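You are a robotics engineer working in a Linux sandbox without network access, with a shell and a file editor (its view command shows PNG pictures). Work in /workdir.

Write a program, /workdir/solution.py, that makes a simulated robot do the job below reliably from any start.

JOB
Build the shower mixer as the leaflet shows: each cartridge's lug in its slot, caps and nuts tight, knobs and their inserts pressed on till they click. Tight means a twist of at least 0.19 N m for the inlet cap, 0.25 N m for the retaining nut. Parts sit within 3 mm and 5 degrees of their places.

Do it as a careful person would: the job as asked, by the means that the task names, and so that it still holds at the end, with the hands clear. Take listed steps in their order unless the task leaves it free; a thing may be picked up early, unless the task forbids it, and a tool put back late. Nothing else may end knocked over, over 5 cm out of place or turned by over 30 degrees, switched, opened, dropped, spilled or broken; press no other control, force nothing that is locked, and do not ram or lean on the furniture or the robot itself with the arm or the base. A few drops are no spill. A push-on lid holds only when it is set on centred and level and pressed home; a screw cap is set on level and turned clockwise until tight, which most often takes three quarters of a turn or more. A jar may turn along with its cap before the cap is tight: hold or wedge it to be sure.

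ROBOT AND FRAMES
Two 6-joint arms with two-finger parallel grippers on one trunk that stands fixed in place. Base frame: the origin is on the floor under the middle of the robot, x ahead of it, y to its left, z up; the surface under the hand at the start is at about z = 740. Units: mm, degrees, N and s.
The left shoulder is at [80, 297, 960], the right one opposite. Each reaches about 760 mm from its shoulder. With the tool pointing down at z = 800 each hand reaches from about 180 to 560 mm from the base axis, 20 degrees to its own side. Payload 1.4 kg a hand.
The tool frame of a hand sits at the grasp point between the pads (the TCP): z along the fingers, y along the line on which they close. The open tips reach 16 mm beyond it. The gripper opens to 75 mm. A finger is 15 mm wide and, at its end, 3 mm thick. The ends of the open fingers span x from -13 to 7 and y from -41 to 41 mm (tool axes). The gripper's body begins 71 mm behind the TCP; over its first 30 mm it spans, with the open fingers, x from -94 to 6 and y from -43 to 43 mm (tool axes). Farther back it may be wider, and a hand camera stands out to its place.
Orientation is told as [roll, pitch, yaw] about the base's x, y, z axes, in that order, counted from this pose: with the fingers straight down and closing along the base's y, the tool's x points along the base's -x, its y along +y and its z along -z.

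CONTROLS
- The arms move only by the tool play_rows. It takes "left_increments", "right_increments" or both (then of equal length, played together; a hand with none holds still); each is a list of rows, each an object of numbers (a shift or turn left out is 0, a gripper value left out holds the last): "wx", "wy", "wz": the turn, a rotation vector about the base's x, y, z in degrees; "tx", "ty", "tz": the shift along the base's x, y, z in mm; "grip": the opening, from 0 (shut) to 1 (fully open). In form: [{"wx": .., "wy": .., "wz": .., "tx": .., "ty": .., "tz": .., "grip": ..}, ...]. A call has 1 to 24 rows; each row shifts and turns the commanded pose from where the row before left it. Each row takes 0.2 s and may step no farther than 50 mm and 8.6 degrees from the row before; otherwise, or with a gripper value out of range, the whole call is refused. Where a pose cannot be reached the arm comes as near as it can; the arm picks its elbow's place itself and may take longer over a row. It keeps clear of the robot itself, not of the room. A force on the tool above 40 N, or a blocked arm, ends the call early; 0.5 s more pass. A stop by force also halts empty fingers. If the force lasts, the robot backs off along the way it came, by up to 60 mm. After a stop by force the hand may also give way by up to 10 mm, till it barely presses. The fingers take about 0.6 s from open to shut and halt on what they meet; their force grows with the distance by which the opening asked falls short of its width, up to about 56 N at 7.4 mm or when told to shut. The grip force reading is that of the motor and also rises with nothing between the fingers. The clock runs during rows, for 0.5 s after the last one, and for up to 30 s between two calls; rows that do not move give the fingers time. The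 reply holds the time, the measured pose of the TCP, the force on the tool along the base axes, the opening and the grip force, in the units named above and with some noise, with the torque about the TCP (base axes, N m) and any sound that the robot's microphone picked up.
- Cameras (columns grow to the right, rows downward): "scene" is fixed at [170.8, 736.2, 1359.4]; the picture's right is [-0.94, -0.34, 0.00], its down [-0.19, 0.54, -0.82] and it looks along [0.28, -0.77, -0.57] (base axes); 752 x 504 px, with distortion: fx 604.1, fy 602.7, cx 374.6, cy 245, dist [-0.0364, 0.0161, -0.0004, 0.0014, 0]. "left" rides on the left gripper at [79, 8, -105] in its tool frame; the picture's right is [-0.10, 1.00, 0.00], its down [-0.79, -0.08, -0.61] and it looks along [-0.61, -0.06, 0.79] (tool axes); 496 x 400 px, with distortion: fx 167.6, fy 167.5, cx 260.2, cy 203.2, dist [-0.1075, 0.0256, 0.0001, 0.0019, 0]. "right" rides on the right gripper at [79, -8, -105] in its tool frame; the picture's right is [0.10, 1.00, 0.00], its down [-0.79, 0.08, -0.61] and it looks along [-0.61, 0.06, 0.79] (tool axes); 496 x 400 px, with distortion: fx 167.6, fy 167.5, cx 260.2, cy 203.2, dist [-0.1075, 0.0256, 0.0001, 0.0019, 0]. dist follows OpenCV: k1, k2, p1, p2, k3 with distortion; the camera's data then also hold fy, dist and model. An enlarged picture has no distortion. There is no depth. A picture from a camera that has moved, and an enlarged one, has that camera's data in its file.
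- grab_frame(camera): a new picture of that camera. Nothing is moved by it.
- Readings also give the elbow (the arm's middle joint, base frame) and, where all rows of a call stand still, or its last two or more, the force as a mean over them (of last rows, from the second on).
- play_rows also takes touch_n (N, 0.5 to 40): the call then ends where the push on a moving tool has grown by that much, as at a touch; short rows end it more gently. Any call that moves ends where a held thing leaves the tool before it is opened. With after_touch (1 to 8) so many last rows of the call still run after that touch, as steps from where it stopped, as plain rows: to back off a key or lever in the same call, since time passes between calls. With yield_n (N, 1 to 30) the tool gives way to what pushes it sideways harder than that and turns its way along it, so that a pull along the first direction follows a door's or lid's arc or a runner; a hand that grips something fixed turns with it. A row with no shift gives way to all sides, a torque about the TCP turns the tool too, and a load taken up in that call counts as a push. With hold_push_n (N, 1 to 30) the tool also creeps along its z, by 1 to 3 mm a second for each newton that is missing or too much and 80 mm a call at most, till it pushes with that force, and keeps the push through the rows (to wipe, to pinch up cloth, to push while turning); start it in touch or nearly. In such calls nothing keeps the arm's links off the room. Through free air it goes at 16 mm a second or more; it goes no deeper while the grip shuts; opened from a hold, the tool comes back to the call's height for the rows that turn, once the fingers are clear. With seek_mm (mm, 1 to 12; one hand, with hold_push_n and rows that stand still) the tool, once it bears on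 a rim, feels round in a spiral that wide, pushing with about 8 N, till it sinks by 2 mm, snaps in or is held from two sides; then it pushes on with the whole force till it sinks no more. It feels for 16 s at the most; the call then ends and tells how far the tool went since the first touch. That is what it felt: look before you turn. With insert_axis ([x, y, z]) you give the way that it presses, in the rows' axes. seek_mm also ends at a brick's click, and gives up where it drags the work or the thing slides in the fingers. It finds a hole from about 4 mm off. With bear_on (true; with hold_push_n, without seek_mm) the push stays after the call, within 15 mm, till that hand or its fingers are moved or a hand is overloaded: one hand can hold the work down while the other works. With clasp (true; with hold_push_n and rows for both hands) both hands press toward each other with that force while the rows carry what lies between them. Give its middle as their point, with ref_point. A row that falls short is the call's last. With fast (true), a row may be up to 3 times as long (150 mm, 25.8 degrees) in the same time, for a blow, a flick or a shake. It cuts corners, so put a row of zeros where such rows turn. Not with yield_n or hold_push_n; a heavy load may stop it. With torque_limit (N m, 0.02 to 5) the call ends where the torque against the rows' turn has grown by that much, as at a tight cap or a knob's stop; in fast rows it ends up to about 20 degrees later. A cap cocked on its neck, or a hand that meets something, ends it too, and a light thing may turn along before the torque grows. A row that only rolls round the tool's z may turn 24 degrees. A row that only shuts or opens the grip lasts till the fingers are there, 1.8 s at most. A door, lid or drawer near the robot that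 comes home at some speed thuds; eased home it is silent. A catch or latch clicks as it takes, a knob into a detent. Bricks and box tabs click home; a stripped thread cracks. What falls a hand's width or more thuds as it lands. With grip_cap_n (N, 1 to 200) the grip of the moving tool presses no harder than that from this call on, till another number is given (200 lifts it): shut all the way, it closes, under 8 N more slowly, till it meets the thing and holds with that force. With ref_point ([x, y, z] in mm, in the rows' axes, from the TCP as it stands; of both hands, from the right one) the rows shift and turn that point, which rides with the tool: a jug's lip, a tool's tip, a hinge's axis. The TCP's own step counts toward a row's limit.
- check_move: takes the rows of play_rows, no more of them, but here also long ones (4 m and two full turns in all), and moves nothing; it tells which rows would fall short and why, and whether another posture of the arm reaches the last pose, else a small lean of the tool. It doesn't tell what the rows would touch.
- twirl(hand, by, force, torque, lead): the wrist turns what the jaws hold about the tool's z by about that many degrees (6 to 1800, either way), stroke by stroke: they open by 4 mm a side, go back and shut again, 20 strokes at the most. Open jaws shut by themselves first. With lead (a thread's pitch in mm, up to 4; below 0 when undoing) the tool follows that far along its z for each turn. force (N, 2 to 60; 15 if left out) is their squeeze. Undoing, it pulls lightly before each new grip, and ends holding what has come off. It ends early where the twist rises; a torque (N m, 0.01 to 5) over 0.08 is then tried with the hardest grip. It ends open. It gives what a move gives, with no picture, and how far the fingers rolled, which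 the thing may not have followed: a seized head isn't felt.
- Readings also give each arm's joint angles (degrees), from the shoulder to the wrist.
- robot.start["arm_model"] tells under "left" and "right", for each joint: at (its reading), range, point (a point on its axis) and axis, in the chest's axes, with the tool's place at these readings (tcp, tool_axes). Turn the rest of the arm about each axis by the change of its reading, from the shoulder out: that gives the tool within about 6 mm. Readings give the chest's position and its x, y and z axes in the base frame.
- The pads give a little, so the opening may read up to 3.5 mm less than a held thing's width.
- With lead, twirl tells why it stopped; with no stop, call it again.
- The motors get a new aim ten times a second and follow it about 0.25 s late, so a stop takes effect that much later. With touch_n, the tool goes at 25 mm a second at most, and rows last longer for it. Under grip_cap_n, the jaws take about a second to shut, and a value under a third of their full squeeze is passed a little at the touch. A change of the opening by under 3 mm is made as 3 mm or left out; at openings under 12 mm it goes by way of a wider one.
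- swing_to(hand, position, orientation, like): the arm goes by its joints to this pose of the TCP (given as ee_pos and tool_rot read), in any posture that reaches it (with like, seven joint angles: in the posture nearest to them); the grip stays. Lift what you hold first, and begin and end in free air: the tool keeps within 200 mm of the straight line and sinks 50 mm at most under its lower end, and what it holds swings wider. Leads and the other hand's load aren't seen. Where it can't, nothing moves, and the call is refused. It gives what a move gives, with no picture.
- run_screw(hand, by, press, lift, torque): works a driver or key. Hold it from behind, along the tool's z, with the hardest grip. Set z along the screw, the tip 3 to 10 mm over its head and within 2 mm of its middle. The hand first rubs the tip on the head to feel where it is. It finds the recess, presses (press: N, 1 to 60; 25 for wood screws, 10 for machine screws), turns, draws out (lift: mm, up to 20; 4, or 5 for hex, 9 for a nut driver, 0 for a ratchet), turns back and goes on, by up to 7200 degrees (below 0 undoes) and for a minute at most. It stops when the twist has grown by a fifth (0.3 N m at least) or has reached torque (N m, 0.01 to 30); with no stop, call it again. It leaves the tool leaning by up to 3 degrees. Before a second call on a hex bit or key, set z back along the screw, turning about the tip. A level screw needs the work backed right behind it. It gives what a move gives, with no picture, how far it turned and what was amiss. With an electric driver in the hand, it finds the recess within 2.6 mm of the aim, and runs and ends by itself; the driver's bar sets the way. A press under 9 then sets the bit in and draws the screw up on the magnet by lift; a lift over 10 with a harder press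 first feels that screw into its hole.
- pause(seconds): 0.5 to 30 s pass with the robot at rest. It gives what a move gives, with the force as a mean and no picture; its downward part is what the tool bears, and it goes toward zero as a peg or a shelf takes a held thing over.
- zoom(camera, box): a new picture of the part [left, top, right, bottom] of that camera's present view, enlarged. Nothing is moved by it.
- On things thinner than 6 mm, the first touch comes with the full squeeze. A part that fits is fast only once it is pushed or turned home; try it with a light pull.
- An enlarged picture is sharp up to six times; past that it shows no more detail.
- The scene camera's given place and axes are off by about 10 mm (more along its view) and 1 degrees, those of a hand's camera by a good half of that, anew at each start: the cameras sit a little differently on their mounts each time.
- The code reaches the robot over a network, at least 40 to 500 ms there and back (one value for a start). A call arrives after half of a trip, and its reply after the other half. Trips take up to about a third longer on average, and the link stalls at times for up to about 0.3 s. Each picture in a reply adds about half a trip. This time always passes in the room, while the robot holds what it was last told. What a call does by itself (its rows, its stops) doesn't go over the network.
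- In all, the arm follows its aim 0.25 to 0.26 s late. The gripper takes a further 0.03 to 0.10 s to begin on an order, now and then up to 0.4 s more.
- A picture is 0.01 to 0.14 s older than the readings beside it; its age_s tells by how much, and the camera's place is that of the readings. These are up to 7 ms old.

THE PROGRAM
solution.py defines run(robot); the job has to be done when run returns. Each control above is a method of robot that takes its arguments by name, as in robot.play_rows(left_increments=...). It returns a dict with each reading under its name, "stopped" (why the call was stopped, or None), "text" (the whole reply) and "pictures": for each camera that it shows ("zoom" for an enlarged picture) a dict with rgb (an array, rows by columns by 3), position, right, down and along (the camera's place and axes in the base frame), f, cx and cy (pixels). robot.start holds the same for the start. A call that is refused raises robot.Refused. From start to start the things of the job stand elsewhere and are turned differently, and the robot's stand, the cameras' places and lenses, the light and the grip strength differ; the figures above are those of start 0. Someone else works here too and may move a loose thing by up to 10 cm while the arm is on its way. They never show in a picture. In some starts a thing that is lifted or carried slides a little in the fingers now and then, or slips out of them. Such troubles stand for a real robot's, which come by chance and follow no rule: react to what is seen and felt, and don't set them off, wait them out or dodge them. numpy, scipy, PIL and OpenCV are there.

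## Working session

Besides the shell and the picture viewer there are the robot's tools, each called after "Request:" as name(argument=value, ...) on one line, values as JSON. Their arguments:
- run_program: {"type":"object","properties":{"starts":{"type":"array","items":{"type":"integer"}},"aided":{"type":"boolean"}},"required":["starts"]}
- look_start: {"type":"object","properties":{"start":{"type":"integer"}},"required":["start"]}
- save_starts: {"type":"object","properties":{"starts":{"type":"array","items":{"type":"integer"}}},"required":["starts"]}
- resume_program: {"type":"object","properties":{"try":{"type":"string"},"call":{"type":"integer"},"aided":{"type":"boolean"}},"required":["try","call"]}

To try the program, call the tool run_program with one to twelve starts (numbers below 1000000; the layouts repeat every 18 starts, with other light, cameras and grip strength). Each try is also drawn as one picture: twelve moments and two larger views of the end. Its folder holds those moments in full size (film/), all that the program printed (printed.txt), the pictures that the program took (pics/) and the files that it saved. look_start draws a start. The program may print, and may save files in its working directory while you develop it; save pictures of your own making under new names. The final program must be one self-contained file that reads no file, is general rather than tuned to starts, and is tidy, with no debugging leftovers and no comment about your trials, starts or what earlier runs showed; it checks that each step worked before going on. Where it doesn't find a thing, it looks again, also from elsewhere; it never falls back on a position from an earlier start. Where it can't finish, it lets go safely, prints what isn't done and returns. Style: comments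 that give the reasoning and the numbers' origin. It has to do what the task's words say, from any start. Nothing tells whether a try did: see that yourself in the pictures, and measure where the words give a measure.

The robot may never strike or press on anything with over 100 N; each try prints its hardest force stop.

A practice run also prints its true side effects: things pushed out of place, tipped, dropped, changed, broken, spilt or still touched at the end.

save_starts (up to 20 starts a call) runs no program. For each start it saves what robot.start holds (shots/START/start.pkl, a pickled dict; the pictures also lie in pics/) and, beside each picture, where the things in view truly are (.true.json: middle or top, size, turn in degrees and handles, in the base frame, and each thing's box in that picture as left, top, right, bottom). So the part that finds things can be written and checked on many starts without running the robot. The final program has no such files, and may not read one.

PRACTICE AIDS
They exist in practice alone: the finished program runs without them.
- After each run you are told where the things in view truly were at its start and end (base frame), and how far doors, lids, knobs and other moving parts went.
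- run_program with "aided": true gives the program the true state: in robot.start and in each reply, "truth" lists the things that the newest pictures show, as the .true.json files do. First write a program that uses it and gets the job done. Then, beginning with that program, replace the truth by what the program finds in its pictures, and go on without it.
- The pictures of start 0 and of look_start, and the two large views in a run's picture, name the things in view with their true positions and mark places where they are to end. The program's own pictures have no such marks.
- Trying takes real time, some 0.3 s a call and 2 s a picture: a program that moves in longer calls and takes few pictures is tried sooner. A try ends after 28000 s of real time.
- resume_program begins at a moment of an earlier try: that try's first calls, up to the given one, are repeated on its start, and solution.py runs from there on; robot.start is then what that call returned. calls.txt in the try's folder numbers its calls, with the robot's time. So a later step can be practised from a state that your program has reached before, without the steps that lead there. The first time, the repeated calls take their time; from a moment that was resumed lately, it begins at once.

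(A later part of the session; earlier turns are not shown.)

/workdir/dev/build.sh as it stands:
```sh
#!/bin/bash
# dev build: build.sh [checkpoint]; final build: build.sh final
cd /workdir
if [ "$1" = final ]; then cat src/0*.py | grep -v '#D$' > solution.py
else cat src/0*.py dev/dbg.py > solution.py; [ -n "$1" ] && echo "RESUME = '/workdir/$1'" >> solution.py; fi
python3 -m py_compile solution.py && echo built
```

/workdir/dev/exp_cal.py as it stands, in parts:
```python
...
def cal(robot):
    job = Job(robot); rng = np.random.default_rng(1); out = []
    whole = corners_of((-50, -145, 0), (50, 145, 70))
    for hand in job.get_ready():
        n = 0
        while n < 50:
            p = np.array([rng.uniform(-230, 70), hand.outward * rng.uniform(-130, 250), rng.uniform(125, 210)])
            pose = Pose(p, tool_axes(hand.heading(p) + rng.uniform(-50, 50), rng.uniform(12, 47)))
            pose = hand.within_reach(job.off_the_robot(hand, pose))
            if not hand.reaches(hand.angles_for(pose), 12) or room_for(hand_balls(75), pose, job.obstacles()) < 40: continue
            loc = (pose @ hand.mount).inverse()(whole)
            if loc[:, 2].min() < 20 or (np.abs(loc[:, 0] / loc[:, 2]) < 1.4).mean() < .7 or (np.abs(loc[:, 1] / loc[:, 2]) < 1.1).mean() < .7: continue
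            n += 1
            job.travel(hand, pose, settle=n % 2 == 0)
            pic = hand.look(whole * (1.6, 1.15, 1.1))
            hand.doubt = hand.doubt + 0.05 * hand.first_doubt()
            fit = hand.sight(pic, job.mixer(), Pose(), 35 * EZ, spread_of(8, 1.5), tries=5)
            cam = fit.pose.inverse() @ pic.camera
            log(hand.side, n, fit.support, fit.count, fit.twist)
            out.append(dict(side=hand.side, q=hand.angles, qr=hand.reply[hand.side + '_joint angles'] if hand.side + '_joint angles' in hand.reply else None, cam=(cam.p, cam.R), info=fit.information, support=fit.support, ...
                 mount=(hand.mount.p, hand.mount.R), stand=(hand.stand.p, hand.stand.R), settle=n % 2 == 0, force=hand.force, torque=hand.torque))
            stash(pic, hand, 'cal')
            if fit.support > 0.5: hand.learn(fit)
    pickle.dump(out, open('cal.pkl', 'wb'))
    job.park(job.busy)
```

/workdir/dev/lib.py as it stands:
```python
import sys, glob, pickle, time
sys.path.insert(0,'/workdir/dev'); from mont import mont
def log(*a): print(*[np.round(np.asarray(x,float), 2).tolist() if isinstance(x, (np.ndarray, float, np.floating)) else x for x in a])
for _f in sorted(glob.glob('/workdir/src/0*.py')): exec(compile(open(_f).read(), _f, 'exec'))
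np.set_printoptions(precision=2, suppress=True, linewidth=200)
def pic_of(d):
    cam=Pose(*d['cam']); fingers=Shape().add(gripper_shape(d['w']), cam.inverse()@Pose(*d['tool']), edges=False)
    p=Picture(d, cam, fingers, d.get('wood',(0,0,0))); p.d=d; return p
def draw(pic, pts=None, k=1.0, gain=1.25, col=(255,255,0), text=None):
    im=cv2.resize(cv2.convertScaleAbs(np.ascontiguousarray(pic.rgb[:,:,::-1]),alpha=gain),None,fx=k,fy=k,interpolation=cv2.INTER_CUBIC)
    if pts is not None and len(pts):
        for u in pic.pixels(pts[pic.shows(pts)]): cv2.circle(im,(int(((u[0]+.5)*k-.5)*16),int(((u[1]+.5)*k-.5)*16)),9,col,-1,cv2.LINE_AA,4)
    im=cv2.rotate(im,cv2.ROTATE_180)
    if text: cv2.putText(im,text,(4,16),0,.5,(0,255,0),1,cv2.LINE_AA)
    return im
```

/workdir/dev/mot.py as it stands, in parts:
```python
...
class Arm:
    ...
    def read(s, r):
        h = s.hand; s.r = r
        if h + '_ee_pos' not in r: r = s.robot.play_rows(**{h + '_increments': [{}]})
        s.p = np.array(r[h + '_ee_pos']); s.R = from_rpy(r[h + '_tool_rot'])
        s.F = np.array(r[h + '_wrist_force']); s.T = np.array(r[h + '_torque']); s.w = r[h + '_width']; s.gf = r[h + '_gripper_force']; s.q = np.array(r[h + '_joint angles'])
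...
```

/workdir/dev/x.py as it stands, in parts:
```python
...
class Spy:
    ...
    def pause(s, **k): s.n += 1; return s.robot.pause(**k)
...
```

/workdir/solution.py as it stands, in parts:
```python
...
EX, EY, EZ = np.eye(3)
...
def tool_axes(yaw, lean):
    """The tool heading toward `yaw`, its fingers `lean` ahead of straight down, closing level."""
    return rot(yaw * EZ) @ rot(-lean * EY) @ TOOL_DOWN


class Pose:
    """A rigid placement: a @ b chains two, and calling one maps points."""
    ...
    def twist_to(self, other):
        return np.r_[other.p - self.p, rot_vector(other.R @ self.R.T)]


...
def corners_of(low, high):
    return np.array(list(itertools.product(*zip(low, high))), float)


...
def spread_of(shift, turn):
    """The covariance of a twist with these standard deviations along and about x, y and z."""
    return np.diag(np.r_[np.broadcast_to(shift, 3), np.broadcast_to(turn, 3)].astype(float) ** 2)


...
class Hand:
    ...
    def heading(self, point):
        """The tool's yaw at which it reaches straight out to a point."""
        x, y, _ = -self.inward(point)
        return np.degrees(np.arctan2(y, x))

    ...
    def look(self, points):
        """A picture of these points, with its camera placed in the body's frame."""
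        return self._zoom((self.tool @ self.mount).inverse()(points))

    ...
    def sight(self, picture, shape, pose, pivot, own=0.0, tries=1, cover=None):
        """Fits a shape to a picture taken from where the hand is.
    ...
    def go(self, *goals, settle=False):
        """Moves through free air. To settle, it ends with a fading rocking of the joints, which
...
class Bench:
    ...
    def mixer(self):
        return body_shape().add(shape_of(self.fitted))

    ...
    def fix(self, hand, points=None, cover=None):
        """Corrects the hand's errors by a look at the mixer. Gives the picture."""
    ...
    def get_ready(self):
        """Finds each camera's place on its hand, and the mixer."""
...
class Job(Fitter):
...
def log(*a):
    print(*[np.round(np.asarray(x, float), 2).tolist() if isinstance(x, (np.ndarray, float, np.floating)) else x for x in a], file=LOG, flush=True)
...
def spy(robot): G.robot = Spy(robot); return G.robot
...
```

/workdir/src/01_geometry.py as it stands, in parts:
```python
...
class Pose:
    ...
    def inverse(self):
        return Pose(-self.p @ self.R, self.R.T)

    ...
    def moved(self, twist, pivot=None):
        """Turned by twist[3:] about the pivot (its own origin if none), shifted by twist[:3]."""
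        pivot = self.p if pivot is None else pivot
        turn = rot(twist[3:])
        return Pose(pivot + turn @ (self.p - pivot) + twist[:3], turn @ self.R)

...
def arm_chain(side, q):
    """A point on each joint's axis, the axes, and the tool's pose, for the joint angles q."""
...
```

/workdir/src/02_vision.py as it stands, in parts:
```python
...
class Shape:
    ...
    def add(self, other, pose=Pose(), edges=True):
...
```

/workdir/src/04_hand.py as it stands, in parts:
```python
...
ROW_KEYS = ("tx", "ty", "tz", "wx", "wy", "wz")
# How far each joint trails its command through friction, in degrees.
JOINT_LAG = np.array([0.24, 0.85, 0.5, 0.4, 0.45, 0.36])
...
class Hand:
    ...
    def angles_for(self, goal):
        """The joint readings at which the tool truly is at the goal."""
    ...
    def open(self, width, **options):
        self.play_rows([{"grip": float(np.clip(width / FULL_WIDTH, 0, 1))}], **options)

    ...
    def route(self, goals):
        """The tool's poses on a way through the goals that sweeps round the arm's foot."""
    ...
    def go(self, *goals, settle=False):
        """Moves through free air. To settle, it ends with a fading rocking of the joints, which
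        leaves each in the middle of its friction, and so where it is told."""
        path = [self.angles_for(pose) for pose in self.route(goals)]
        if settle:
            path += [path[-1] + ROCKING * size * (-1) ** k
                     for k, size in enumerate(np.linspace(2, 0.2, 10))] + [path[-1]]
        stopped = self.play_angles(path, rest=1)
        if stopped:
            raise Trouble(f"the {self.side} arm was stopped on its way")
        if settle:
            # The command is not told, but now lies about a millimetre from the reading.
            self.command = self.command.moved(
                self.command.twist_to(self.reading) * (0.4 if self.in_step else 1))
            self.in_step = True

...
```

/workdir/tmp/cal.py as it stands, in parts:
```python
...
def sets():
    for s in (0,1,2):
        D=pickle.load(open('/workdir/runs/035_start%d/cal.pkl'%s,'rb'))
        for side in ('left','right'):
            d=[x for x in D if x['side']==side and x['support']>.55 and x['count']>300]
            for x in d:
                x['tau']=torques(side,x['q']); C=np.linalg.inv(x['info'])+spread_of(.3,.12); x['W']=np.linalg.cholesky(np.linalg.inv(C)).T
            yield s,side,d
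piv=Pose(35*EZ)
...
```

Request:
run_program(starts=[0], aided=true)

```text
start 0: the program ran to its end; ended at 189 s after 112 calls; force stops 0; side effects: none; picture: runs/036_start0/film.png
truly, at the start (base frame, mm): check valve middle [393.0, 251.0, 748.0], turned -77.0 degrees; inlet filter middle [314.0, 142.0, 747.0], turned 10.0 degrees; check valve middle [501.0, -183.0, 748.0], turned 107.0 degrees; inlet filter middle [382.0, -52.0, 747.0], turned -11.0 degrees; thermostatic cartridge middle [360.0, 203.0, 780.0], turned -5.0 degrees; trim sleeve middle [585.0, 321.0, 761.0], turned -146.0 degrees; diverter cartridge middle [639.0, 24.0, 774.0], turned 0.0 degrees; trim sleeve middle [640.0, -227.0, 761.0], turned -32.0 degrees; temperature stop ring middle [632.0, 219.0, 745.0], turned 90.0 degrees; face plate middle [450.0, 52.0, 744.0], turned 90.0 degrees; inlet cap middle [353.0, -111.0, 750.0], turned -145.0 degrees; inlet cap middle [370.0, -6.0, 750.0], turned -165.0 degrees; retaining nut middle [566.0, 241.0, 746.0], turned -91.0 degrees; temperature knob middle [469.0, 274.0, 756.0], turned 125.0 degrees; knob insert middle [370.0, 306.0, 748.0], turned 172.0 degrees; retaining nut middle [344.0, -197.0, 746.0], turned 71.0 degrees
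truly, at the end (base frame, mm): check valve middle [393.0, 251.0, 748.0], turned -77.0 degrees; inlet filter middle [314.0, 142.0, 747.0], turned 10.0 degrees; check valve middle [501.0, -183.0, 748.0], turned 107.0 degrees; inlet filter middle [382.0, -52.0, 747.0], turned -11.0 degrees; thermostatic cartridge middle [360.0, 203.0, 780.0], turned -5.0 degrees; trim sleeve middle [585.0, 321.0, 761.0], turned -146.0 degrees; diverter cartridge middle [639.0, 24.0, 774.0], turned 0.0 degrees; trim sleeve middle [640.0, -227.0, 761.0], turned -32.0 degrees; temperature stop ring middle [632.0, 219.0, 745.0], turned 90.0 degrees; face plate middle [450.0, 52.0, 744.0], turned 90.0 degrees; inlet cap middle [353.0, -111.0, 750.0], turned -145.0 degrees; inlet cap middle [370.0, -6.0, 750.0], turned -165.0 degrees; retaining nut middle [566.0, 241.0, 746.0], turned -91.0 degrees; temperature knob middle [469.0, 274.0, 756.0], turned 125.0 degrees; knob insert middle [370.0, 306.0, 748.0], turned 172.0 degrees; retaining nut middle [344.0, -197.0, 746.0], turned 71.0 degrees
```

```bash
cd /workdir; grep -v "^left_\|^right_\|^chest" runs/036_start0/log.txt | cut -c1-200 | tail -60
```

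```text
camera 0.76 [-13.91, 1.33, 12.2, 0.08, 0.48, -0.82]
body 2.05 [580.0, 4.0, 0.0] 0.71
left 1 0.69 703 [1.0, 13.61, 0.07, -0.46, -2.23, -0.64]
left 2 0.7 634 [6.37, 14.98, 5.72, -0.49, -1.66, -0.11]
left 3 0.68 546 [0.89, 0.61, 3.29, -0.24, -1.12, 0.42]
left 4 0.67 557 [3.05, -3.02, 2.57, -0.66, -0.64, -0.22]
left 5 0.69 873 [-23.14, 12.6, -25.13, 1.36, 1.99, 0.3]
time_s: 28.7
left joints allow a turn about the tool's z of: [90.0, -150.0]
    again 0.68 [-0.76, 10.49, -4.46, 1.17, -1.29, 0.2] [-3.42, 24.55, 95.96, 21.71, -22.64, -26.06] [1.6, 0.1, 0.8] [0.0, 0.05, 0.04]
    pause 0.68 [0.15, 10.38, -3.21, 1.2, -1.53, 0.22] [-3.43, 24.54, 96.3, 21.71, -22.65, -26.08] [1.6, 0.1, 0.8] [0.0, 0.05, 0.04]
    rest 0.68 [0.19, 10.2, -3.56, 1.21, -1.56, 0.19] [-3.43, 24.53, 96.34, 21.69, -22.65, -26.08] [0.9, 0.8, 0.1] [0.01, -0.02, 0.04]
    up3 0.69 [0.33, 10.6, -2.9, 1.16, -1.52, 0.24] [-3.39, 24.48, 96.24, 22.16, -22.48, -26.04] [-0.9, 0.3, -1.2] [-0.01, -0.02, -0.02]
    settle 0.67 [-0.67, 8.52, -3.51, 1.23, -1.47, 0.01] [-3.42, 23.9, 96.8, 21.47, -22.86, -26.14] [-0.3, -0.1, -1.1] [0.0, 0.0, -0.01]
left 6 0.67 612 [-0.51, 4.58, -2.5, 0.21, -0.07, -0.24]
left 7 0.7 673 [-1.64, -2.42, 3.06, -0.16, -0.32, 0.91]
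left 8 0.7 919 [1.64, -1.75, 4.65, -0.39, -1.36, 0.08]
left 9 0.7 866 [-1.24, -1.09, 0.02, -0.11, 0.03, -0.1]
left 10 0.68 1067 [0.1, -1.09, -2.13, 0.16, -1.0, -0.55]
left 11 0.68 524 [-1.36, 2.62, 0.84, -0.29, -0.34, 0.51]
left 12 0.69 576 [-3.37, 1.07, -1.05, -0.46, -0.12, 0.65]
left 13 0.68 541 [-2.07, -3.86, 0.21, -0.09, 0.74, 0.86]
left 14 0.7 798 [0.05, -2.44, 1.2, -0.38, -0.17, 0.1]
left 15 0.68 984 [0.85, 7.07, -4.09, 0.38, -0.7, -0.13]
left 16 0.71 830 [0.38, 2.41, 0.23, 0.14, -0.16, 0.03]
left 17 0.69 750 [18.47, -6.82, 23.15, -2.39, -3.56, -0.09]
time_s: 88.7
left joints allow a turn about the tool's z of: [120.0, -120.0]
    again 0.69 [5.98, 0.17, 6.11, -1.19, -1.24, -0.1] [-28.45, 54.57, 34.94, 70.93, -1.33, -0.31] [-2.5, 0.6, -1.0] [0.01, -0.01, 0.02]
    pause 0.69 [1.53, 2.27, 0.32, -0.63, -0.28, -0.07] [-28.48, 54.79, 34.04, 71.14, -1.32, -0.3] [-2.5, 0.6, -1.0] [0.01, -0.01, 0.02]
    rest 0.68 [1.55, 2.33, -0.03, -0.59, -0.13, -0.06] [-28.48, 54.77, 34.08, 71.1, -1.32, -0.3] [-1.8, 1.4, -0.6] [0.01, -0.01, 0.05]
    up3 0.68 [1.71, 1.86, 0.34, -0.53, -0.2, -0.01] [-28.52, 54.75, 33.08, 71.91, -1.28, -0.25] [-3.6, 1.0, -1.6] [-0.01, -0.01, 0.01]
    settle 0.68 [0.72, 1.08, 1.19, -0.64, -0.43, -0.16] [-28.46, 55.31, 35.14, 71.02, -1.66, -0.53] [0.5, -0.6, -0.1] [0.01, 0.0, 0.02]
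left 18 0.69 613 [1.06, 3.27, 0.36, -0.38, -0.24, 0.16]
left 19 0.71 812 [-0.15, -3.58, -0.31, -0.19, -0.31, 0.53]
left 20 0.69 606 [2.34, 0.07, 0.58, -0.25, 0.1, 0.15]
left 21 0.71 676 [-0.53, 2.5, -0.04, -0.15, -0.21, -0.21]
left 22 0.69 524 [-0.54, 0.54, 1.53, 0.07, -0.58, 0.04]
left 23 0.71 606 [-2.43, 4.11, -2.07, -0.02, 0.03, 0.05]
left 24 0.69 367 [-0.73, -0.02, -5.05, 0.39, -0.38, -0.76]
left 25 0.69 751 [-2.35, -4.25, -1.13, -0.12, 0.91, 0.67]
left 26 0.7 677 [-2.22, -3.81, -0.76, -0.61, 0.41, 0.27]
left 27 0.68 758 [-1.7, -2.06, 0.18, 0.22, 0.67, 0.59]
left 28 0.69 566 [0.24, -1.71, 1.58, -0.22, 0.29, 0.43]
left 29 0.66 1167 [-0.18, 6.5, -3.81, 1.06, -0.91, -0.06]
left 30 0.7 614 [-2.32, -2.39, -0.75, -0.13, 0.58, 0.3]
left 31 0.69 777 [0.69, 2.36, 0.14, 0.39, 0.97, 0.52]
left 32 0.65 1059 [-0.54, 6.28, -0.97, 0.87, -0.54, -0.52]
left 33 0.67 526 [0.41, -3.53, 1.73, -0.38, 0.4, 0.16]
left 34 0.68 675 [-0.76, -2.63, -1.49, -0.29, 0.44, 0.72]
left 35 0.7 1045 [1.85, 2.39, 0.81, 0.08, -0.47, -0.61]
left 36 0.67 860 [1.28, 0.99, -0.15, -0.09, -0.78, -0.91]
left 37 0.71 937 [25.09, -1.62, 24.62, -1.3, -4.45, -0.02]
time_s: 178.4
left joints allow a turn about the tool's z of: [70.0, -10.0]
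    again 0.71 [11.19, 1.81, 9.26, -0.74, -1.72, -0.05] [-14.44, 55.59, 35.29, 76.21, -12.07, -46.09] [-4.0, 0.8, -1.2] [-0.04, -0.02, 0.03]
    pause 0.72 [0.75, 4.69, -2.87, -0.28, 0.58, -0.02] [-14.43, 55.64, 34.81, 76.16, -12.08, -46.1] [-4.0, 0.8, -1.2] [-0.04, -0.02, 0.03]
    rest 0.72 [0.63, 4.61, -2.87, -0.29, 0.51, -0.01] [-14.43, 55.63, 34.8, 76.16, -12.08, -46.1] [-2.6, 0.6, -1.2] [0.01, 0.01, 0.02]
    up3 0.72 [0.79, 3.82, -2.37, -0.32, 0.55, -0.02] [-14.44, 56.01, 33.82, 77.22, -12.26, -46.09] [-1.5, 0.8, -0.2] [0.02, -0.01, -0.01]
    settle 0.73 [1.32, 3.26, -1.49, -0.2, 1.04, -0.1] [-14.17, 57.91, 30.46, 75.87, -11.78, -46.73] [-2.8, 0.7, -1.1] [-0.03, -0.1, 0.02]
```

```bash
cd /workdir; cat > dev/exp_ring.py <<'E'
def run(robot):
    robot = spy(robot)
    try: cal(robot)
    except Exception:
        import traceback; log(traceback.format_exc())
def cal(robot):
    job = Job(robot); whole = corners_of((-50, -145, 0), (50, 145, 70))
    hand = next(job.get_ready())
    def P(x, y, z, lean, dy=0): p = np.array([x, y, z], float); return Pose(p, tool_axes(hand.heading(p) + dy, lean))
    A = P(-40, 120, 160, 28)
    for _ in range(2):
        hand.go(A, settle=True); robot.pause(seconds=2); job.fix(hand)
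    for name, start in (('radial', P(-220, 160, 160, 28)), ('lean', P(-40, 120, 160, 47)), ('down', P(-60, 120, 280, 28)), ('side', P(-100, -100, 160, 28)), ('yaw', P(-40, 120, 160, 28, 50))):
        hand.go(start, settle=True); robot.pause(seconds=1)
        hand.go(A); t0 = robot.t; pics = []
        for k in range(9):
            if k > 5: robot.pause(seconds=0.6)
            pics.append((hand.look(whole * (1.6, 1.15, 1.1)), robot.t - t0, hand.reading, hand.angles))
        log(name)
        for pic, t, reading, q in pics:
            hand.reading = reading
            f = hand.sight(pic, job.mixer(), Pose(), 35 * EZ, spread_of(8, 1.5), tries=5)
            log('  ', t, f.support, f.twist, q - pics[-1][3])
E
dev/build.sh; cat dev/exp_ring.py >> solution.py
```

```text
built
```

Request:
run_program(starts=[0], aided=true)

```text
start 0: the program ran to its end; ended at 100 s after 92 calls; force stops 0; side effects: none; picture: runs/037_start0/film.png
truly, at the start (base frame, mm): check valve middle [393.0, 251.0, 748.0], turned -77.0 degrees; inlet filter middle [314.0, 142.0, 747.0], turned 10.0 degrees; check valve middle [501.0, -183.0, 748.0], turned 107.0 degrees; inlet filter middle [382.0, -52.0, 747.0], turned -11.0 degrees; thermostatic cartridge middle [360.0, 203.0, 780.0], turned -5.0 degrees; trim sleeve middle [585.0, 321.0, 761.0], turned -146.0 degrees; diverter cartridge middle [639.0, 24.0, 774.0], turned 0.0 degrees; trim sleeve middle [640.0, -227.0, 761.0], turned -32.0 degrees; temperature stop ring middle [632.0, 219.0, 745.0], turned 90.0 degrees; face plate middle [450.0, 52.0, 744.0], turned 90.0 degrees; inlet cap middle [353.0, -111.0, 750.0], turned -145.0 degrees; inlet cap middle [370.0, -6.0, 750.0], turned -165.0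 degrees; retaining nut middle [566.0, 241.0, 746.0], turned -91.0 degrees; temperature knob middle [469.0, 274.0, 756.0], turned 125.0 degrees; knob insert middle [370.0, 306.0, 748.0], turned 172.0 degrees; retaining nut middle [344.0, -197.0, 746.0], turned 71.0 degrees
truly, at the end (base frame, mm): check valve middle [393.0, 251.0, 748.0], turned -77.0 degrees; inlet filter middle [314.0, 142.0, 747.0], turned 10.0 degrees; check valve middle [501.0, -183.0, 748.0], turned 107.0 degrees; inlet filter middle [382.0, -52.0, 747.0], turned -11.0 degrees; thermostatic cartridge middle [360.0, 203.0, 780.0], turned -5.0 degrees; trim sleeve middle [585.0, 321.0, 761.0], turned -146.0 degrees; diverter cartridge middle [639.0, 24.0, 774.0], turned 0.0 degrees; trim sleeve middle [640.0, -227.0, 761.0], turned -32.0 degrees; temperature stop ring middle [632.0, 219.0, 745.0], turned 90.0 degrees; face plate middle [450.0, 52.0, 744.0], turned 90.0 degrees; inlet cap middle [353.0, -111.0, 750.0], turned -145.0 degrees; inlet cap middle [370.0, -6.0, 750.0], turned -165.0 degrees; retaining nut middle [566.0, 241.0, 746.0], turned -91.0 degrees; temperature knob middle [469.0, 274.0, 756.0], turned 125.0 degrees; knob insert middle [370.0, 306.0, 748.0], turned 172.0 degrees; retaining nut middle [344.0, -197.0, 746.0], turned 71.0 degrees
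```

```bash
cd /workdir; cut -c1-130 runs/037_start0/log.txt | tail -52
```

```text
 fix left 0.7 1267 [4.29, 17.7, 4.13, -0.04, -2.45, -0.21]
 fix left 0.69 1196 [0.43, -0.7, -0.69, 0.05, -0.3, -0.04]
radial
   0.0 0.69 [1.46, 2.24, -0.8, 0.07, -0.29, 0.26] [-0.03, -0.05, 0.08, -0.02, 0.0, 0.0]
   0.0 0.69 [1.52, 2.37, -0.83, 0.06, -0.25, 0.24] [-0.01, -0.03, 0.05, 0.0, -0.01, -0.01]
   0.0 0.69 [1.52, 2.36, -0.97, -0.01, -0.34, 0.23] [-0.01, -0.02, 0.06, -0.01, -0.01, -0.01]
   0.0 0.69 [1.54, 2.33, -1.01, 0.01, -0.36, 0.24] [-0.01, -0.02, 0.06, -0.02, -0.01, -0.01]
   0.0 0.69 [1.48, 2.38, -0.94, 0.02, -0.31, 0.23] [-0.01, -0.02, 0.06, -0.02, -0.01, -0.01]
   0.0 0.69 [1.51, 2.34, -0.98, 0.0, -0.32, 0.23] [-0.01, -0.02, 0.06, -0.02, -0.01, -0.01]
   2.0 0.7 [1.4, 2.37, -0.84, -0.01, -0.32, 0.23] [-0.01, -0.03, 0.05, -0.01, -0.0, -0.01]
   3.4 0.69 [1.47, 2.28, -0.92, 0.03, -0.27, 0.24] [-0.01, -0.02, 0.03, -0.0, -0.0, -0.0]
   4.7 0.69 [1.45, 2.36, -0.85, 0.06, -0.23, 0.25] [0.0, 0.0, 0.0, 0.0, 0.0, 0.0]
lean
   0.0 0.68 [-0.04, -0.43, -0.95, 0.07, -0.17, -0.13] [0.01, -0.03, 0.05, 0.01, 0.0, 0.0]
   0.0 0.69 [-0.03, -0.45, -0.94, 0.04, -0.24, -0.13] [0.01, -0.03, 0.05, 0.01, 0.0, 0.0]
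   0.0 0.69 [-0.02, -0.46, -0.98, 0.07, -0.23, -0.13] [0.01, -0.03, 0.05, 0.01, 0.0, 0.0]
   0.0 0.69 [-0.03, -0.44, -0.98, 0.05, -0.22, -0.13] [0.01, -0.03, 0.05, 0.01, 0.0, 0.0]
   0.0 0.69 [-0.04, -0.55, -0.96, 0.04, -0.22, -0.13] [-0.01, -0.02, 0.04, 0.01, 0.01, 0.01]
   0.0 0.69 [-0.02, -0.55, -1.01, 0.04, -0.24, -0.12] [-0.01, -0.02, 0.04, 0.01, 0.01, 0.01]
   2.0 0.69 [-0.02, -0.44, -0.97, 0.06, -0.2, -0.13] [-0.0, -0.01, 0.02, 0.0, 0.0, 0.0]
   3.3 0.69 [0.1, -0.3, -0.98, 0.09, -0.21, -0.1] [0.01, -0.01, 0.01, -0.0, -0.0, -0.01]
   4.7 0.69 [0.03, -0.35, -0.95, 0.1, -0.23, -0.09] [0.0, 0.0, 0.0, 0.0, 0.0, 0.0]
down
   0.0 0.69 [1.38, 2.1, -1.12, 0.05, -0.22, 0.15] [-0.02, -0.03, -0.05, 0.01, -0.0, 0.01]
   0.0 0.69 [1.35, 2.11, -1.04, 0.07, -0.18, 0.15] [-0.02, -0.03, -0.05, 0.01, -0.0, 0.01]
   0.0 0.7 [1.38, 2.1, -1.02, 0.01, -0.21, 0.14] [-0.02, -0.03, -0.05, 0.02, 0.0, 0.01]
   0.0 0.69 [1.38, 2.17, -1.05, 0.02, -0.15, 0.13] [-0.01, -0.03, -0.05, 0.02, -0.01, -0.0]
   0.0 0.69 [1.42, 2.14, -1.08, -0.02, -0.2, 0.11] [-0.01, -0.03, -0.05, 0.02, -0.01, -0.0]
   0.0 0.7 [1.41, 2.17, -1.02, 0.01, -0.22, 0.14] [-0.01, -0.03, -0.05, 0.03, -0.01, 0.0]
   2.0 0.69 [1.49, 2.04, -1.24, 0.08, -0.21, 0.14] [-0.01, -0.01, -0.04, 0.01, -0.0, 0.0]
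   3.3 0.69 [1.43, 2.08, -1.21, 0.05, -0.24, 0.16] [0.0, -0.02, 0.0, -0.0, -0.0, -0.0]
   4.6 0.69 [1.43, 1.97, -1.15, -0.03, -0.33, 0.13] [0.0, 0.0, 0.0, 0.0, 0.0, 0.0]
side
   0.0 0.69 [1.28, 0.8, 0.31, -0.02, -0.4, 0.01] [-0.0, 0.04, -0.07, 0.02, -0.0, 0.01]
   0.0 0.69 [1.29, 0.93, 0.34, -0.06, -0.43, 0.01] [0.01, 0.04, -0.06, 0.01, -0.01, -0.0]
   0.0 0.69 [1.33, 1.04, 0.31, -0.03, -0.39, 0.01] [0.01, 0.04, -0.06, 0.01, -0.01, -0.0]
   0.0 0.69 [1.35, 1.06, 0.3, -0.04, -0.44, 0.02] [0.01, 0.04, -0.06, 0.01, -0.01, -0.01]
   0.0 0.69 [1.37, 1.03, 0.3, -0.06, -0.44, 0.0] [0.01, 0.04, -0.06, 0.01, -0.01, -0.01]
   0.0 0.69 [1.4, 1.01, 0.24, -0.04, -0.43, 0.01] [0.01, 0.04, -0.06, 0.01, -0.01, -0.01]
   2.0 0.69 [1.31, 1.01, 0.27, -0.04, -0.43, 0.03] [0.0, 0.02, -0.03, 0.01, -0.0, -0.0]
   3.3 0.7 [1.32, 1.01, 0.27, -0.04, -0.49, 0.02] [0.0, 0.02, -0.03, 0.01, -0.0, -0.0]
   4.6 0.69 [1.26, 0.96, 0.26, -0.06, -0.48, 0.02] [0.0, 0.0, 0.0, 0.0, 0.0, 0.0]
yaw
   0.0 0.69 [1.6, 1.77, 0.29, -0.04, -0.46, 0.1] [-0.03, 0.02, -0.02, 0.01, 0.01, 0.01]
   0.0 0.69 [1.65, 1.74, 0.29, -0.04, -0.5, 0.11] [-0.03, 0.02, -0.02, 0.01, 0.01, 0.01]
   0.0 0.69 [1.62, 1.83, 0.26, -0.04, -0.43, 0.09] [-0.01, 0.01, -0.01, 0.01, 0.0, 0.0]
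   0.0 0.69 [1.61, 1.82, 0.24, -0.04, -0.42, 0.08] [-0.01, 0.01, -0.01, 0.01, 0.0, 0.0]
   0.0 0.69 [1.64, 1.8, 0.24, -0.06, -0.46, 0.08] [-0.01, 0.01, -0.01, 0.01, 0.0, 0.0]
   0.0 0.69 [1.66, 1.81, 0.23, -0.06, -0.48, 0.09] [-0.01, 0.01, -0.01, 0.01, 0.0, 0.0]
   2.0 0.68 [1.6, 1.77, 0.26, -0.06, -0.43, 0.06] [-0.01, 0.01, -0.01, 0.01, 0.0, 0.0]
   3.3 0.69 [1.6, 1.86, 0.29, -0.05, -0.47, 0.09] [-0.0, 0.0, -0.0, 0.0, -0.0, -0.0]
   4.6 0.69 [1.64, 1.76, 0.26, -0.07, -0.49, 0.08] [0.0, 0.0, 0.0, 0.0, 0.0, 0.0]
```

```bash
cd /workdir; sed -n 14,34p runs/036_start0/calls.txt | cut -c1-220; echo; tail -22 runs/036_start0/calls.txt | cut -c1-200; ls runs/036_start0/pics | tail -5
```

```text
14 18.1 s play_rows
15 18.2 s zoom
16 20.9 s play_rows
17 21.0 s zoom
18 25.8 s play_rows
19 25.9 s zoom
20 28.7 s play_rows
21 28.8 s zoom
22 29.4 s zoom
23 32.4 s pause
24 32.5 s zoom
25 33.9 s play_rows
26 34.0 s zoom
27 35.4 s play_rows
28 35.5 s zoom
29 39.1 s play_rows
30 39.2 s zoom
31 45.0 s play_rows
32 45.1 s zoom
33 48.1 s play_rows
34 48.2 s zoom

91 154.2 s zoom
92 159.7 s play_rows
93 159.8 s zoom
94 163.2 s play_rows
95 163.3 s zoom
96 168.1 s play_rows
97 168.2 s zoom
98 171.2 s play_rows
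99 171.2 s zoom
100 176.0 s play_rows
101 176.1 s zoom
102 178.4 s play_rows
103 178.5 s zoom
104 179.1 s zoom
105 182.1 s pause
106 182.2 s zoom
107 183.6 s play_rows
108 183.7 s zoom
109 185.2 s play_rows
110 185.2 s zoom
111 188.9 s play_rows
112 188.9 s zoom
131_zoom.png
133_zoom.json
133_zoom.png
136_zoom.json
136_zoom.png
```

```bash
cd /workdir; ls runs/036_start0/pics | grep json | tail -12 | tr '\n' ' '; for f in $(ls runs/036_start0/pics/*zoom.json | tail -8); do python3 -c "
import json,sys; d=json.load(open('$f')); print('$f'[-14:], {k:d[k] for k in d if k in ('position','along','age_s','f')})"; done; python3 - <<'E'
import pickle,numpy as np
np.set_printoptions(precision=0,suppress=True)
for s,side,idx in ((0,'left',(4,16,36)),):
    D=[x for x in pickle.load(open('/workdir/runs/035_start%d/cal.pkl'%s,'rb')) if x['side']==side]
    for i in range(2,50,2): print(i+1, D[i-1]['q'], D[i]['q']-D[i-1]['q'], '*' if i in idx else '')
E
```

```text
112_zoom.json 114_zoom.json 117_zoom.json 119_zoom.json 121_zoom.json 124_zoom.json 126_zoom.json 127_zoom.json 129_zoom.json 131_zoom.json 133_zoom.json 136_zoom.json /121_zoom.json {'position': [327.8, 175.9, 965.3], 'along': [0.7571, -0.5357, -0.3739], 'f': 376.2, 'age_s': 0.031}
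/124_zoom.json {'position': [391.1, 215.3, 974.6], 'along': [0.4938, -0.7741, -0.3962], 'f': 283.2, 'age_s': 0.041}
/126_zoom.json {'position': [510.1, 266.2, 1001.4], 'along': [0.3584, -0.7488, -0.5575], 'f': 308.3, 'age_s': 0.038}
/127_zoom.json {'position': [507.8, 266.6, 997.8], 'along': [0.345, -0.7454, -0.5704], 'f': 308.7, 'age_s': 0.041}
/129_zoom.json {'position': [508.9, 266.4, 999.1], 'along': [0.3496, -0.7467, -0.5659], 'f': 315.2, 'age_s': 0.037}
/131_zoom.json {'position': [508.9, 266.4, 999.2], 'along': [0.3497, -0.7467, -0.5658], 'f': 311.3, 'age_s': 0.042}
/133_zoom.json {'position': [507.9, 266.3, 1000.4], 'along': [0.3443, -0.7475, -0.5681], 'f': 311.6, 'age_s': 0.05}
/136_zoom.json {'position': [520.4, 266.9, 998.2], 'along': [0.3708, -0.7501, -0.5475], 'f': 299.3, 'age_s': 0.022}
3 [-22.  59.  39.  61.   7.  21.] [-19. -12.  15. -15.   4.  -1.] 
5 [-33.  57.  30.  75.  -4. -11.] [ 30. -33.  66. -52. -21. -19.] *
7 [-17.  -9. 124.  37.  13.  26.] [-29.  26. -17. -26.   6.  -5.] 
9 [-31.   5. 112.  30. -11. -16.] [ -2. -21.  23. -10.  29.  37.] 
11 [-13.   1. 127.  28. -11. -25.] [-14.  28. -44.  -4.  14.  30.] 
13 [-28.  28.  91.  43.  13.  40.] [-11. -14.  18. -16.  -9. -32.] 
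15 [ -8.  27.  85.  40. -12. -21.] [-21. -21.  27. -18.  25.  38.] 
17 [-19.  43.  56.  49.   5.  11.] [ -8.  11. -22.  21.  -8. -15.] *
19 [-22.  63.  26.  73.   6.  26.] [-21.  -3.   3.  -2.   7.  13.] 
21 [-23.  63.  31.  74.   5.  32.] [  7.  -2.   1.  -1.  -2. -14.] 
23 [-29.  24.  94.  17.   1.   3.] [ 10.  27. -43.  39.   5.  17.] 
25 [ -7. -11. 133.  25.   7.  15.] [  3.  19. -14.   7. -12. -26.] 
27 [-38.   5. 125.  11.  29.  35.] [ -1.  15. -21.  19. -29. -33.] 
29 [-41.  23. 106.  16.  10.  16.] [  1.  34. -69.  51.  -7.  -4.] 
31 [  1.  21. 104.  32. -38. -59.] [-53.   8. -29.  17.  45.  78.] 
33 [-41.  17. 106.  31.  13.  30.] [ 33. -12.   8.  17. -26. -79.] 
35 [-40.  57.  31.  75.  -0.   5.] [-15. -19.  50. -41.  22.  35.] 
37 [-26.  13. 107.  31.  -6.  -9.] [  4.   8. -14.  10. -10. -25.] *
39 [-13.  57.  32.  77. -12. -51.] [-12. -43.  81. -36.  -1.  -3.] 
41 [-23.  17.  98.  46. -14. -33.] [  3.  -7.  22. -21.  -5.  -4.] 
43 [ -6.  15. 105.  43. -11. -31.] [-24.  35. -60.  25.   7.  23.] 
45 [-16.  17. 111.  21. -15. -24.] [-14.  28. -57.  42.   5.  -8.] 
47 [-10.  15. 106.  38. -14. -34.] [-26.   8. -13.  -1.   5.  16.] 
49 [-26.  51.  51.  53.   4.  13.] [ -8.   2.  -5.   7.  -6. -16.] 
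```

```bash
cd /workdir; python3 - <<'E'
import re
p='src/04_hand.py'; s=open(p).read()
s=s.replace("""        path = [self.angles_for(pose) for pose in self.route(goals)]
        if settle:
""","""        corners, path = [self.angles] + [self.angles_for(pose) for pose in self.route(goals)], []
        for a, b in zip(corners, corners[1:]):
            path += list(np.linspace(a, b, int(np.abs(b - a).max() / JOINT_STEP) + 2)[1:])
        if settle:
""")
s=s.replace("""# How far each joint trails""","""# Turned faster than this a row, a joint swings on for seconds, by far more than it reads.
JOINT_STEP = 5.0
# How far each joint trails""")
open(p,'w').write(s)
s=open('dev/exp_cal.py').read()
s=s.replace("settle=n % 2 == 0)\n            pic","settle=False); r0 = hand.reading\n            pic").replace("log(hand.side, n, fit.support, fit.count, fit.twist)","log(hand.side, n, fit.support, fit.count, fit.twist, r0.twist_to(hand.reading))")
s=s.replace("    pickle.dump(out","        break\n    pickle.dump(out")
open('dev/exp_cal3.py','w').write(s)
E
dev/build.sh; cat dev/exp_cal3.py >> solution.py
```

```text
built
```

Request:
run_program(starts=[0], aided=true)

```text
start 0: the program ran to its end; ended at 241 s after 125 calls; force stops 0; side effects: none; picture: runs/038_start0/film.png
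truly, at the start (base frame, mm): check valve middle [393.0, 251.0, 748.0], turned -77.0 degrees; inlet filter middle [314.0, 142.0, 747.0], turned 10.0 degrees; check valve middle [501.0, -183.0, 748.0], turned 107.0 degrees; inlet filter middle [382.0, -52.0, 747.0], turned -11.0 degrees; thermostatic cartridge middle [360.0, 203.0, 780.0], turned -5.0 degrees; trim sleeve middle [585.0, 321.0, 761.0], turned -146.0 degrees; diverter cartridge middle [639.0, 24.0, 774.0], turned 0.0 degrees; trim sleeve middle [640.0, -227.0, 761.0], turned -32.0 degrees; temperature stop ring middle [632.0, 219.0, 745.0], turned 90.0 degrees; face plate middle [450.0, 52.0, 744.0], turned 90.0 degrees; inlet cap middle [353.0, -111.0, 750.0], turned -145.0 degrees; inlet cap middle [370.0, -6.0, 750.0], turned -165.0 degrees; retaining nut middle [566.0, 241.0, 746.0], turned -91.0 degrees; temperature knob middle [469.0, 274.0, 756.0], turned 125.0 degrees; knob insert middle [370.0, 306.0, 748.0], turned 172.0 degrees; retaining nut middle [344.0, -197.0, 746.0], turned 71.0 degrees
truly, at the end (base frame, mm): check valve middle [393.0, 251.0, 748.0], turned -77.0 degrees; inlet filter middle [314.0, 142.0, 747.0], turned 10.0 degrees; check valve middle [501.0, -183.0, 748.0], turned 107.0 degrees; inlet filter middle [382.0, -52.0, 747.0], turned -11.0 degrees; thermostatic cartridge middle [360.0, 203.0, 780.0], turned -5.0 degrees; trim sleeve middle [585.0, 321.0, 761.0], turned -146.0 degrees; diverter cartridge middle [639.0, 24.0, 774.0], turned 0.0 degrees; trim sleeve middle [640.0, -227.0, 761.0], turned -32.0 degrees; temperature stop ring middle [632.0, 219.0, 745.0], turned 90.0 degrees; face plate middle [450.0, 52.0, 744.0], turned 90.0 degrees; inlet cap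 middle [353.0, -111.0, 750.0], turned -145.0 degrees; inlet cap middle [370.0, -6.0, 750.0], turned -165.0 degrees; retaining nut middle [566.0, 241.0, 746.0], turned -91.0 degrees; temperature knob middle [469.0, 274.0, 756.0], turned 125.0 degrees; knob insert middle [370.0, 306.0, 748.0], turned 172.0 degrees; retaining nut middle [344.0, -197.0, 746.0], turned 71.0 degrees
```

```bash
cd /workdir; cut -c1-130 runs/038_start0/log.txt | tail -50 | tr -d '[],' | awk '{printf "%s %s | %.0f %.0f %.0f %.1f | %.1f %.1f %.1f\n",$2,$3,$5,$6,$7,$9,$11,$13,$15}' | paste - - 
```

```text
1 0.7 | 2 14 -1 -2.1 | -0.2 -0.1 0.0	2 0.71 | 1 5 3 -0.8 | 0.3 0.1 0.1
3 0.69 | -0 -1 5 -0.8 | 0.2 0.3 0.0	4 0.66 | 0 1 0 -0.0 | -0.6 0.1 0.0
5 0.67 | 3 5 -2 -0.9 | -0.5 0.1 0.0	6 0.68 | 2 -1 -1 0.5 | 0.6 0.2 0.0
7 0.69 | -3 -5 2 0.3 | 0.1 -0.1 -0.0	8 0.69 | 1 -0 3 -0.6 | -0.6 -0.2 -0.0
9 0.71 | 1 -1 0 0.3 | 0.3 0.0 0.0	10 0.66 | 0 3 -2 0.2 | -0.4 -0.3 0.0
11 0.69 | -2 0 1 -0.2 | 0.1 0.0 0.0	12 0.69 | -1 1 -0 -0.1 | 0.4 -0.0 0.0
13 0.7 | -1 -5 1 0.2 | -0.2 0.1 0.0	14 0.69 | 2 5 -4 -0.3 | -0.4 -0.1 -0.0
15 0.71 | 0 -1 1 -0.1 | -0.1 0.4 0.1	16 0.71 | -0 4 -1 0.3 | 0.1 -0.2 0.0
17 0.67 | 0 -4 2 0.4 | -0.4 -0.2 0.1	18 0.7 | 4 2 2 -0.1 | 0.2 -0.0 0.0
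19 0.7 | -3 -2 1 -0.4 | 0.4 -0.0 0.1	20 0.69 | -1 1 -0 0.1 | 0.6 0.0 0.1
21 0.7 | 1 3 -0 0.1 | 0.2 0.3 0.0	22 0.68 | -1 -3 2 -0.7 | -0.1 0.1 0.0
23 0.7 | -1 4 -1 0.1 | 0.1 0.3 0.0	24 0.65 | 4 1 -5 0.4 | 0.7 0.0 0.1
25 0.67 | 1 -1 -3 -0.5 | 0.0 0.1 0.0	26 0.7 | -3 -4 1 0.4 | 0.5 0.2 0.0
27 0.71 | -4 -4 -0 0.1 | -0.5 0.1 0.0	28 0.69 | -1 -1 1 0.5 | -0.1 -0.1 0.1
29 0.67 | 1 1 1 0.4 | 0.3 0.4 -0.1	30 0.65 | 2 4 -1 -0.8 | -0.9 -0.0 -0.1
31 0.7 | -5 -3 -2 1.2 | -0.3 0.1 -0.0	32 0.7 | 2 2 1 0.3 | 0.3 -0.0 0.0
33 0.65 | 2 -0 -2 -0.9 | -0.7 -0.1 -0.1	34 0.67 | -4 -2 1 0.8 | -0.6 -0.1 0.0
35 0.68 | -1 -1 2 0.1 | 0.1 0.2 0.1	36 0.71 | 2 3 1 -0.5 | -0.3 0.2 0.1
37 0.67 | 1 1 -1 -0.4 | -1.0 -0.3 0.0	38 0.72 | 1 2 -1 0.5 | -0.8 0.1 -0.1
39 0.69 | -0 -6 -1 -1.1 | -1.1 0.2 0.0	40 0.67 | -0 2 -1 -0.1 | -0.9 -0.1 -0.1
41 0.67 | 1 -0 0 -0.6 | -1.1 -0.4 -0.0	42 0.66 | 1 2 -4 -0.3 | -0.3 -0.3 0.0
43 0.67 | -6 -0 1 0.5 | -0.7 0.3 0.0	44 0.66 | 3 0 1 -0.6 | -0.4 0.0 -0.1
45 0.66 | 1 0 -1 -0.3 | -0.8 -0.2 -0.0	46 0.69 | -3 0 1 0.5 | -0.0 0.0 -0.0
47 0.67 | -2 -1 1 0.3 | -0.5 -0.3 -0.0	48 0.71 | 2 -1 1 0.3 | 0.1 -0.0 -0.0
49 0.68 | 1 1 -2 -0.2 | -0.8 0.1 0.0	50 0.7 | -2 0 0 0.3 | 0.3 -0.0 0.0
```

```bash
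cd /workdir; cat > tmp/cal4.py <<'E'
exec(open('/workdir/tmp/cal.py').read().split("if __name__")[0])
def res2(x,dq,stand,mount,s):
    cam=(Pose(*x['stand'])@arm_chain(x['side'],x['q']+dq)[2]).moved(stand,np.zeros(3))@Pose(*x['mount']).moved(mount)
    m=Pose(np.array(x['cam'][0])*(1+s/100),x['cam'][1])
    return piv.twist_to(cam@m.inverse()@piv)
for s,side,d in sets():
    d=[x for x in d if x['settle']]
    prior=np.r_[[3]*6,[.6]*6,25,25,3,.4,.4,4,[2]*3,[.4]*3,3]
    for x in d:
        # add joint slack
        r0=res2(x,np.zeros(6),np.zeros(6),np.zeros(6),0); J=np.array([(res2(x,e*.01,np.zeros(6),np.zeros(6),0)-r0)/.01 for e in np.eye(6)]).T
        C=np.linalg.inv(x['info'])+spread_of(.3,.15)+J@np.diag(np.array([.1,.08,.08,.15,.15,.15])**2)@J.T; x['W']=np.linalg.cholesky(np.linalg.inv(C)).T
    def f(p): return np.r_[np.concatenate([x['W']@res2(x,p[:6]+p[6:12]*x['tau'],p[12:18],p[18:24],p[24]) for x in d]),p/prior]
    r=least_squares(f,np.zeros(25),max_nfev=8,loss='soft_l1'); p=r.x; sd=np.sqrt(np.diag(np.linalg.inv(r.jac.T@r.jac)))
    print(s,side,'chi %.2f'%(2*r.cost/len(d)/6),'scale %.2f +- %.2f'%(p[24],sd[24]),'mount',p[18:24],'sd',sd[18:24]); print('    off',p[:6],'sag',p[6:12],'sd',sd[6:12],'stand',p[14:17])
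E
python3 tmp/cal4.py
```

```text
0 left chi 7.15 scale 1.94 +- 0.81 mount [-0.29 -0.4   0.37 -0.39  0.57 -0.87] sd [1.55 1.69 1.91 0.32 0.26 0.96]
    off [-1.14  1.44 -0.1  -0.09 -0.05  1.62] sag [ 0.    0.1  -0.24  0.02 -0.11  0.  ] sd [0.6  0.06 0.36 0.51 0.61 0.6 ] stand [-0.15  1.93  0.88]
0 right chi 2.72 scale 2.39 +- 0.69 mount [-0.39  0.79  0.51  0.95 -0.28 -0.41] sd [1.34 1.41 1.73 0.25 0.2  0.58]
    off [ 0.95  2.48  0.01 -0.57 -0.54 -1.23] sag [ 0.   -0.14 -0.14  0.06 -0.18  0.  ] sd [0.6  0.04 0.26 0.44 0.56 0.6 ] stand [-0.25 -2.46  1.67]
1 left chi 7.43 scale -4.34 +- 1.00 mount [ 0.77 -0.04 -0.68 -0.26 -1.16  0.13] sd [1.47 1.6  1.98 0.3  0.27 0.41]
    off [-0.39 -2.76  0.18  0.63  0.3   0.  ] sag [ 0.   -0.2   0.94 -0.27  0.31 -0.  ] sd [0.6  0.07 0.45 0.55 0.64 0.6 ] stand [ 0.33 -0.79 -3.39]
1 right chi 3.53 scale 2.60 +- 0.79 mount [-0.32  0.54  0.71 -0.54 -0.81  1.23] sd [1.49 1.89 1.76 0.28 0.29 1.12]
    off [ 0.52  3.82 -0.02  0.84  0.92 -2.57] sag [-0.   -0.12 -0.44  0.43 -0.58  0.  ] sd [0.6  0.05 0.33 0.52 0.75 0.6 ] stand [-0.35 -0.89  2.31]
2 left chi 17.36 scale -1.13 +- 1.11 mount [ 0.32  0.07 -0.18  0.05 -0.32  0.12] sd [1.65 1.52 1.92 0.33 0.37 0.4 ]
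    off [-0.01 -0.6   0.4   0.5   0.19 -0.25] sag [ 0.   -1.06  2.1   0.09  0.07 -0.  ] sd [0.6  0.27 0.71 0.58 0.56 0.6 ] stand [ 0.02 -0.76 -1.5 ]
2 right chi 17.05 scale -0.51 +- 1.13 mount [ 0.12 -0.07 -0.09 -0.19 -0.14 -0.3 ] sd [1.35 1.51 1.84 0.31 0.24 0.51]
    off [-0.08 -0.25  0.31  0.42  0.06  0.44] sag [-0.   -0.9   1.6   0.11 -0.    0.  ] sd [0.6  0.24 0.61 0.55 0.59 0.6 ] stand [ 0.03  0.5  -0.57]
```

```bash
cd /workdir; sed -i "s/max_nfev=8,loss='soft_l1'/max_nfev=30,method='lm',x_scale=prior/; s/max_nfev=30,method='lm'/max_nfev=300,method='lm'/" tmp/cal4.py; time python3 tmp/cal4.py
```

```text
0 left chi 1.10 scale -0.49 +- 0.24 mount [ 0.59  0.87 -0.54  0.22 -0.38 -0.08] sd [0.75 0.84 1.19 0.13 0.13 0.37]
    off [0.08 1.21 0.15 4.16 1.29 0.94] sag [ 0.    0.02 -0.33  0.14  0.12  0.  ] sd [0.6  0.02 0.18 0.31 0.49 0.6 ] stand [ 2.49  0.28 -0.89]
0 right chi 1.19 scale -1.28 +- 0.23 mount [ 1.25  1.67 -2.28  0.18 -0.42 -0.16] sd [0.78 0.89 1.08 0.12 0.13 0.37]
    off [-0.48  1.35  0.98  1.75 -1.19  0.7 ] sag [ 0.    0.01 -0.26  0.2  -0.12  0.  ] sd [0.6  0.02 0.18 0.3  0.46 0.6 ] stand [ 4.82 -0.62 -0.48]
1 left chi 0.64 scale -1.46 +- 0.24 mount [-0.19 -0.8  -1.51  0.29 -0.46  0.07] sd [0.71 0.86 1.16 0.12 0.13 0.37]
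    off [-0.14 -0.2  -0.29 -2.56  0.74 -0.31] sag [ 0.    0.05  0.08 -0.05  0.18  0.  ] sd [0.6  0.02 0.17 0.31 0.47 0.6 ] stand [ 3.2   0.36 -0.74]
1 right chi 1.50 scale -1.06 +- 0.22 mount [ 0.47  1.68 -2.91 -0.32 -0.41 -0.06] sd [0.77 0.91 1.09 0.14 0.15 0.37]
    off [ 0.21  1.93 -0.24  2.66  1.36 -4.35] sag [ 0.   -0.03 -0.09  0.15  0.21  0.  ] sd [0.6  0.02 0.16 0.27 0.49 0.6 ] stand [ 4.07 -0.7  -0.74]
2 left chi 0.64 scale -0.40 +- 0.27 mount [ 1.91 -0.29 -2.3   0.29 -0.38  0.05] sd [0.76 0.93 1.2  0.13 0.13 0.37]
    off [ 0.54  0.38  0.43 -3.71  0.17 -0.94] sag [ 0.    0.04 -0.28  0.27  0.19  0.  ] sd [0.6  0.02 0.19 0.31 0.47 0.6 ] stand [ 2.88  0.6  -0.62]
2 right chi 0.61 scale -1.36 +- 0.24 mount [-1.43  0.41 -3.02 -0.24 -0.41 -0.01] sd [0.77 0.89 1.18 0.14 0.13 0.37]
    off [ 0.31  0.39 -0.1  -3.4   0.51 -1.  ] sag [ 0.    0.01  0.12 -0.14  0.34  0.  ] sd [0.6  0.02 0.18 0.26 0.51 0.6 ] stand [ 4.75 -0.5  -0.83]
real	0m5.362s
user	0m5.411s
sys	0m0.069s
```

```bash
cd /workdir; python3 - <<'E'
import json,glob,collections
S=collections.defaultdict(set)
for f in glob.glob('shots/*/pics/*.true.json'):
    d=json.load(open(f)); d=d if isinstance(d,list) else d.get('things',d)
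    for t in d: S[t['name']].add((tuple(t.get('size',())),tuple(t.get('foot_top_z',()))))
print(t)
for k,v in S.items(): print(k,sorted(v)[:4],len(v))
E
```

```text
{'name': 'retaining nut', 'centre': [440.0, -240.0, 746.0], 'size': [38.0, 38.0, 13.0], 'yaw': 85.0, 'tilt': 0, 'foot_top_z': [740.0, 753.0]}
check valve [((16.0, 16.0, 15.0), (740.0, 755.0))] 1
inlet filter [((16.0, 16.0, 14.0), (740.0, 754.0))] 1
thermostatic cartridge [((26.0, 29.0, 80.0), (740.0, 820.0))] 1
trim sleeve [((47.0, 47.0, 42.0), (740.0, 782.0))] 1
diverter cartridge [((26.0, 29.0, 68.0), (740.0, 808.0))] 1
temperature stop ring [((23.0, 23.0, 11.0), (740.0, 751.0))] 1
face plate [((232.0, 60.0, 9.0), (740.0, 749.0))] 1
inlet cap [((30.0, 30.0, 20.0), (740.0, 760.0))] 1
retaining nut [((38.0, 38.0, 13.0), (740.0, 753.0))] 1
temperature knob [((42.0, 42.0, 32.0), (740.0, 772.0))] 1
knob insert [((26.0, 26.0, 16.0), (740.0, 756.0))] 1
```

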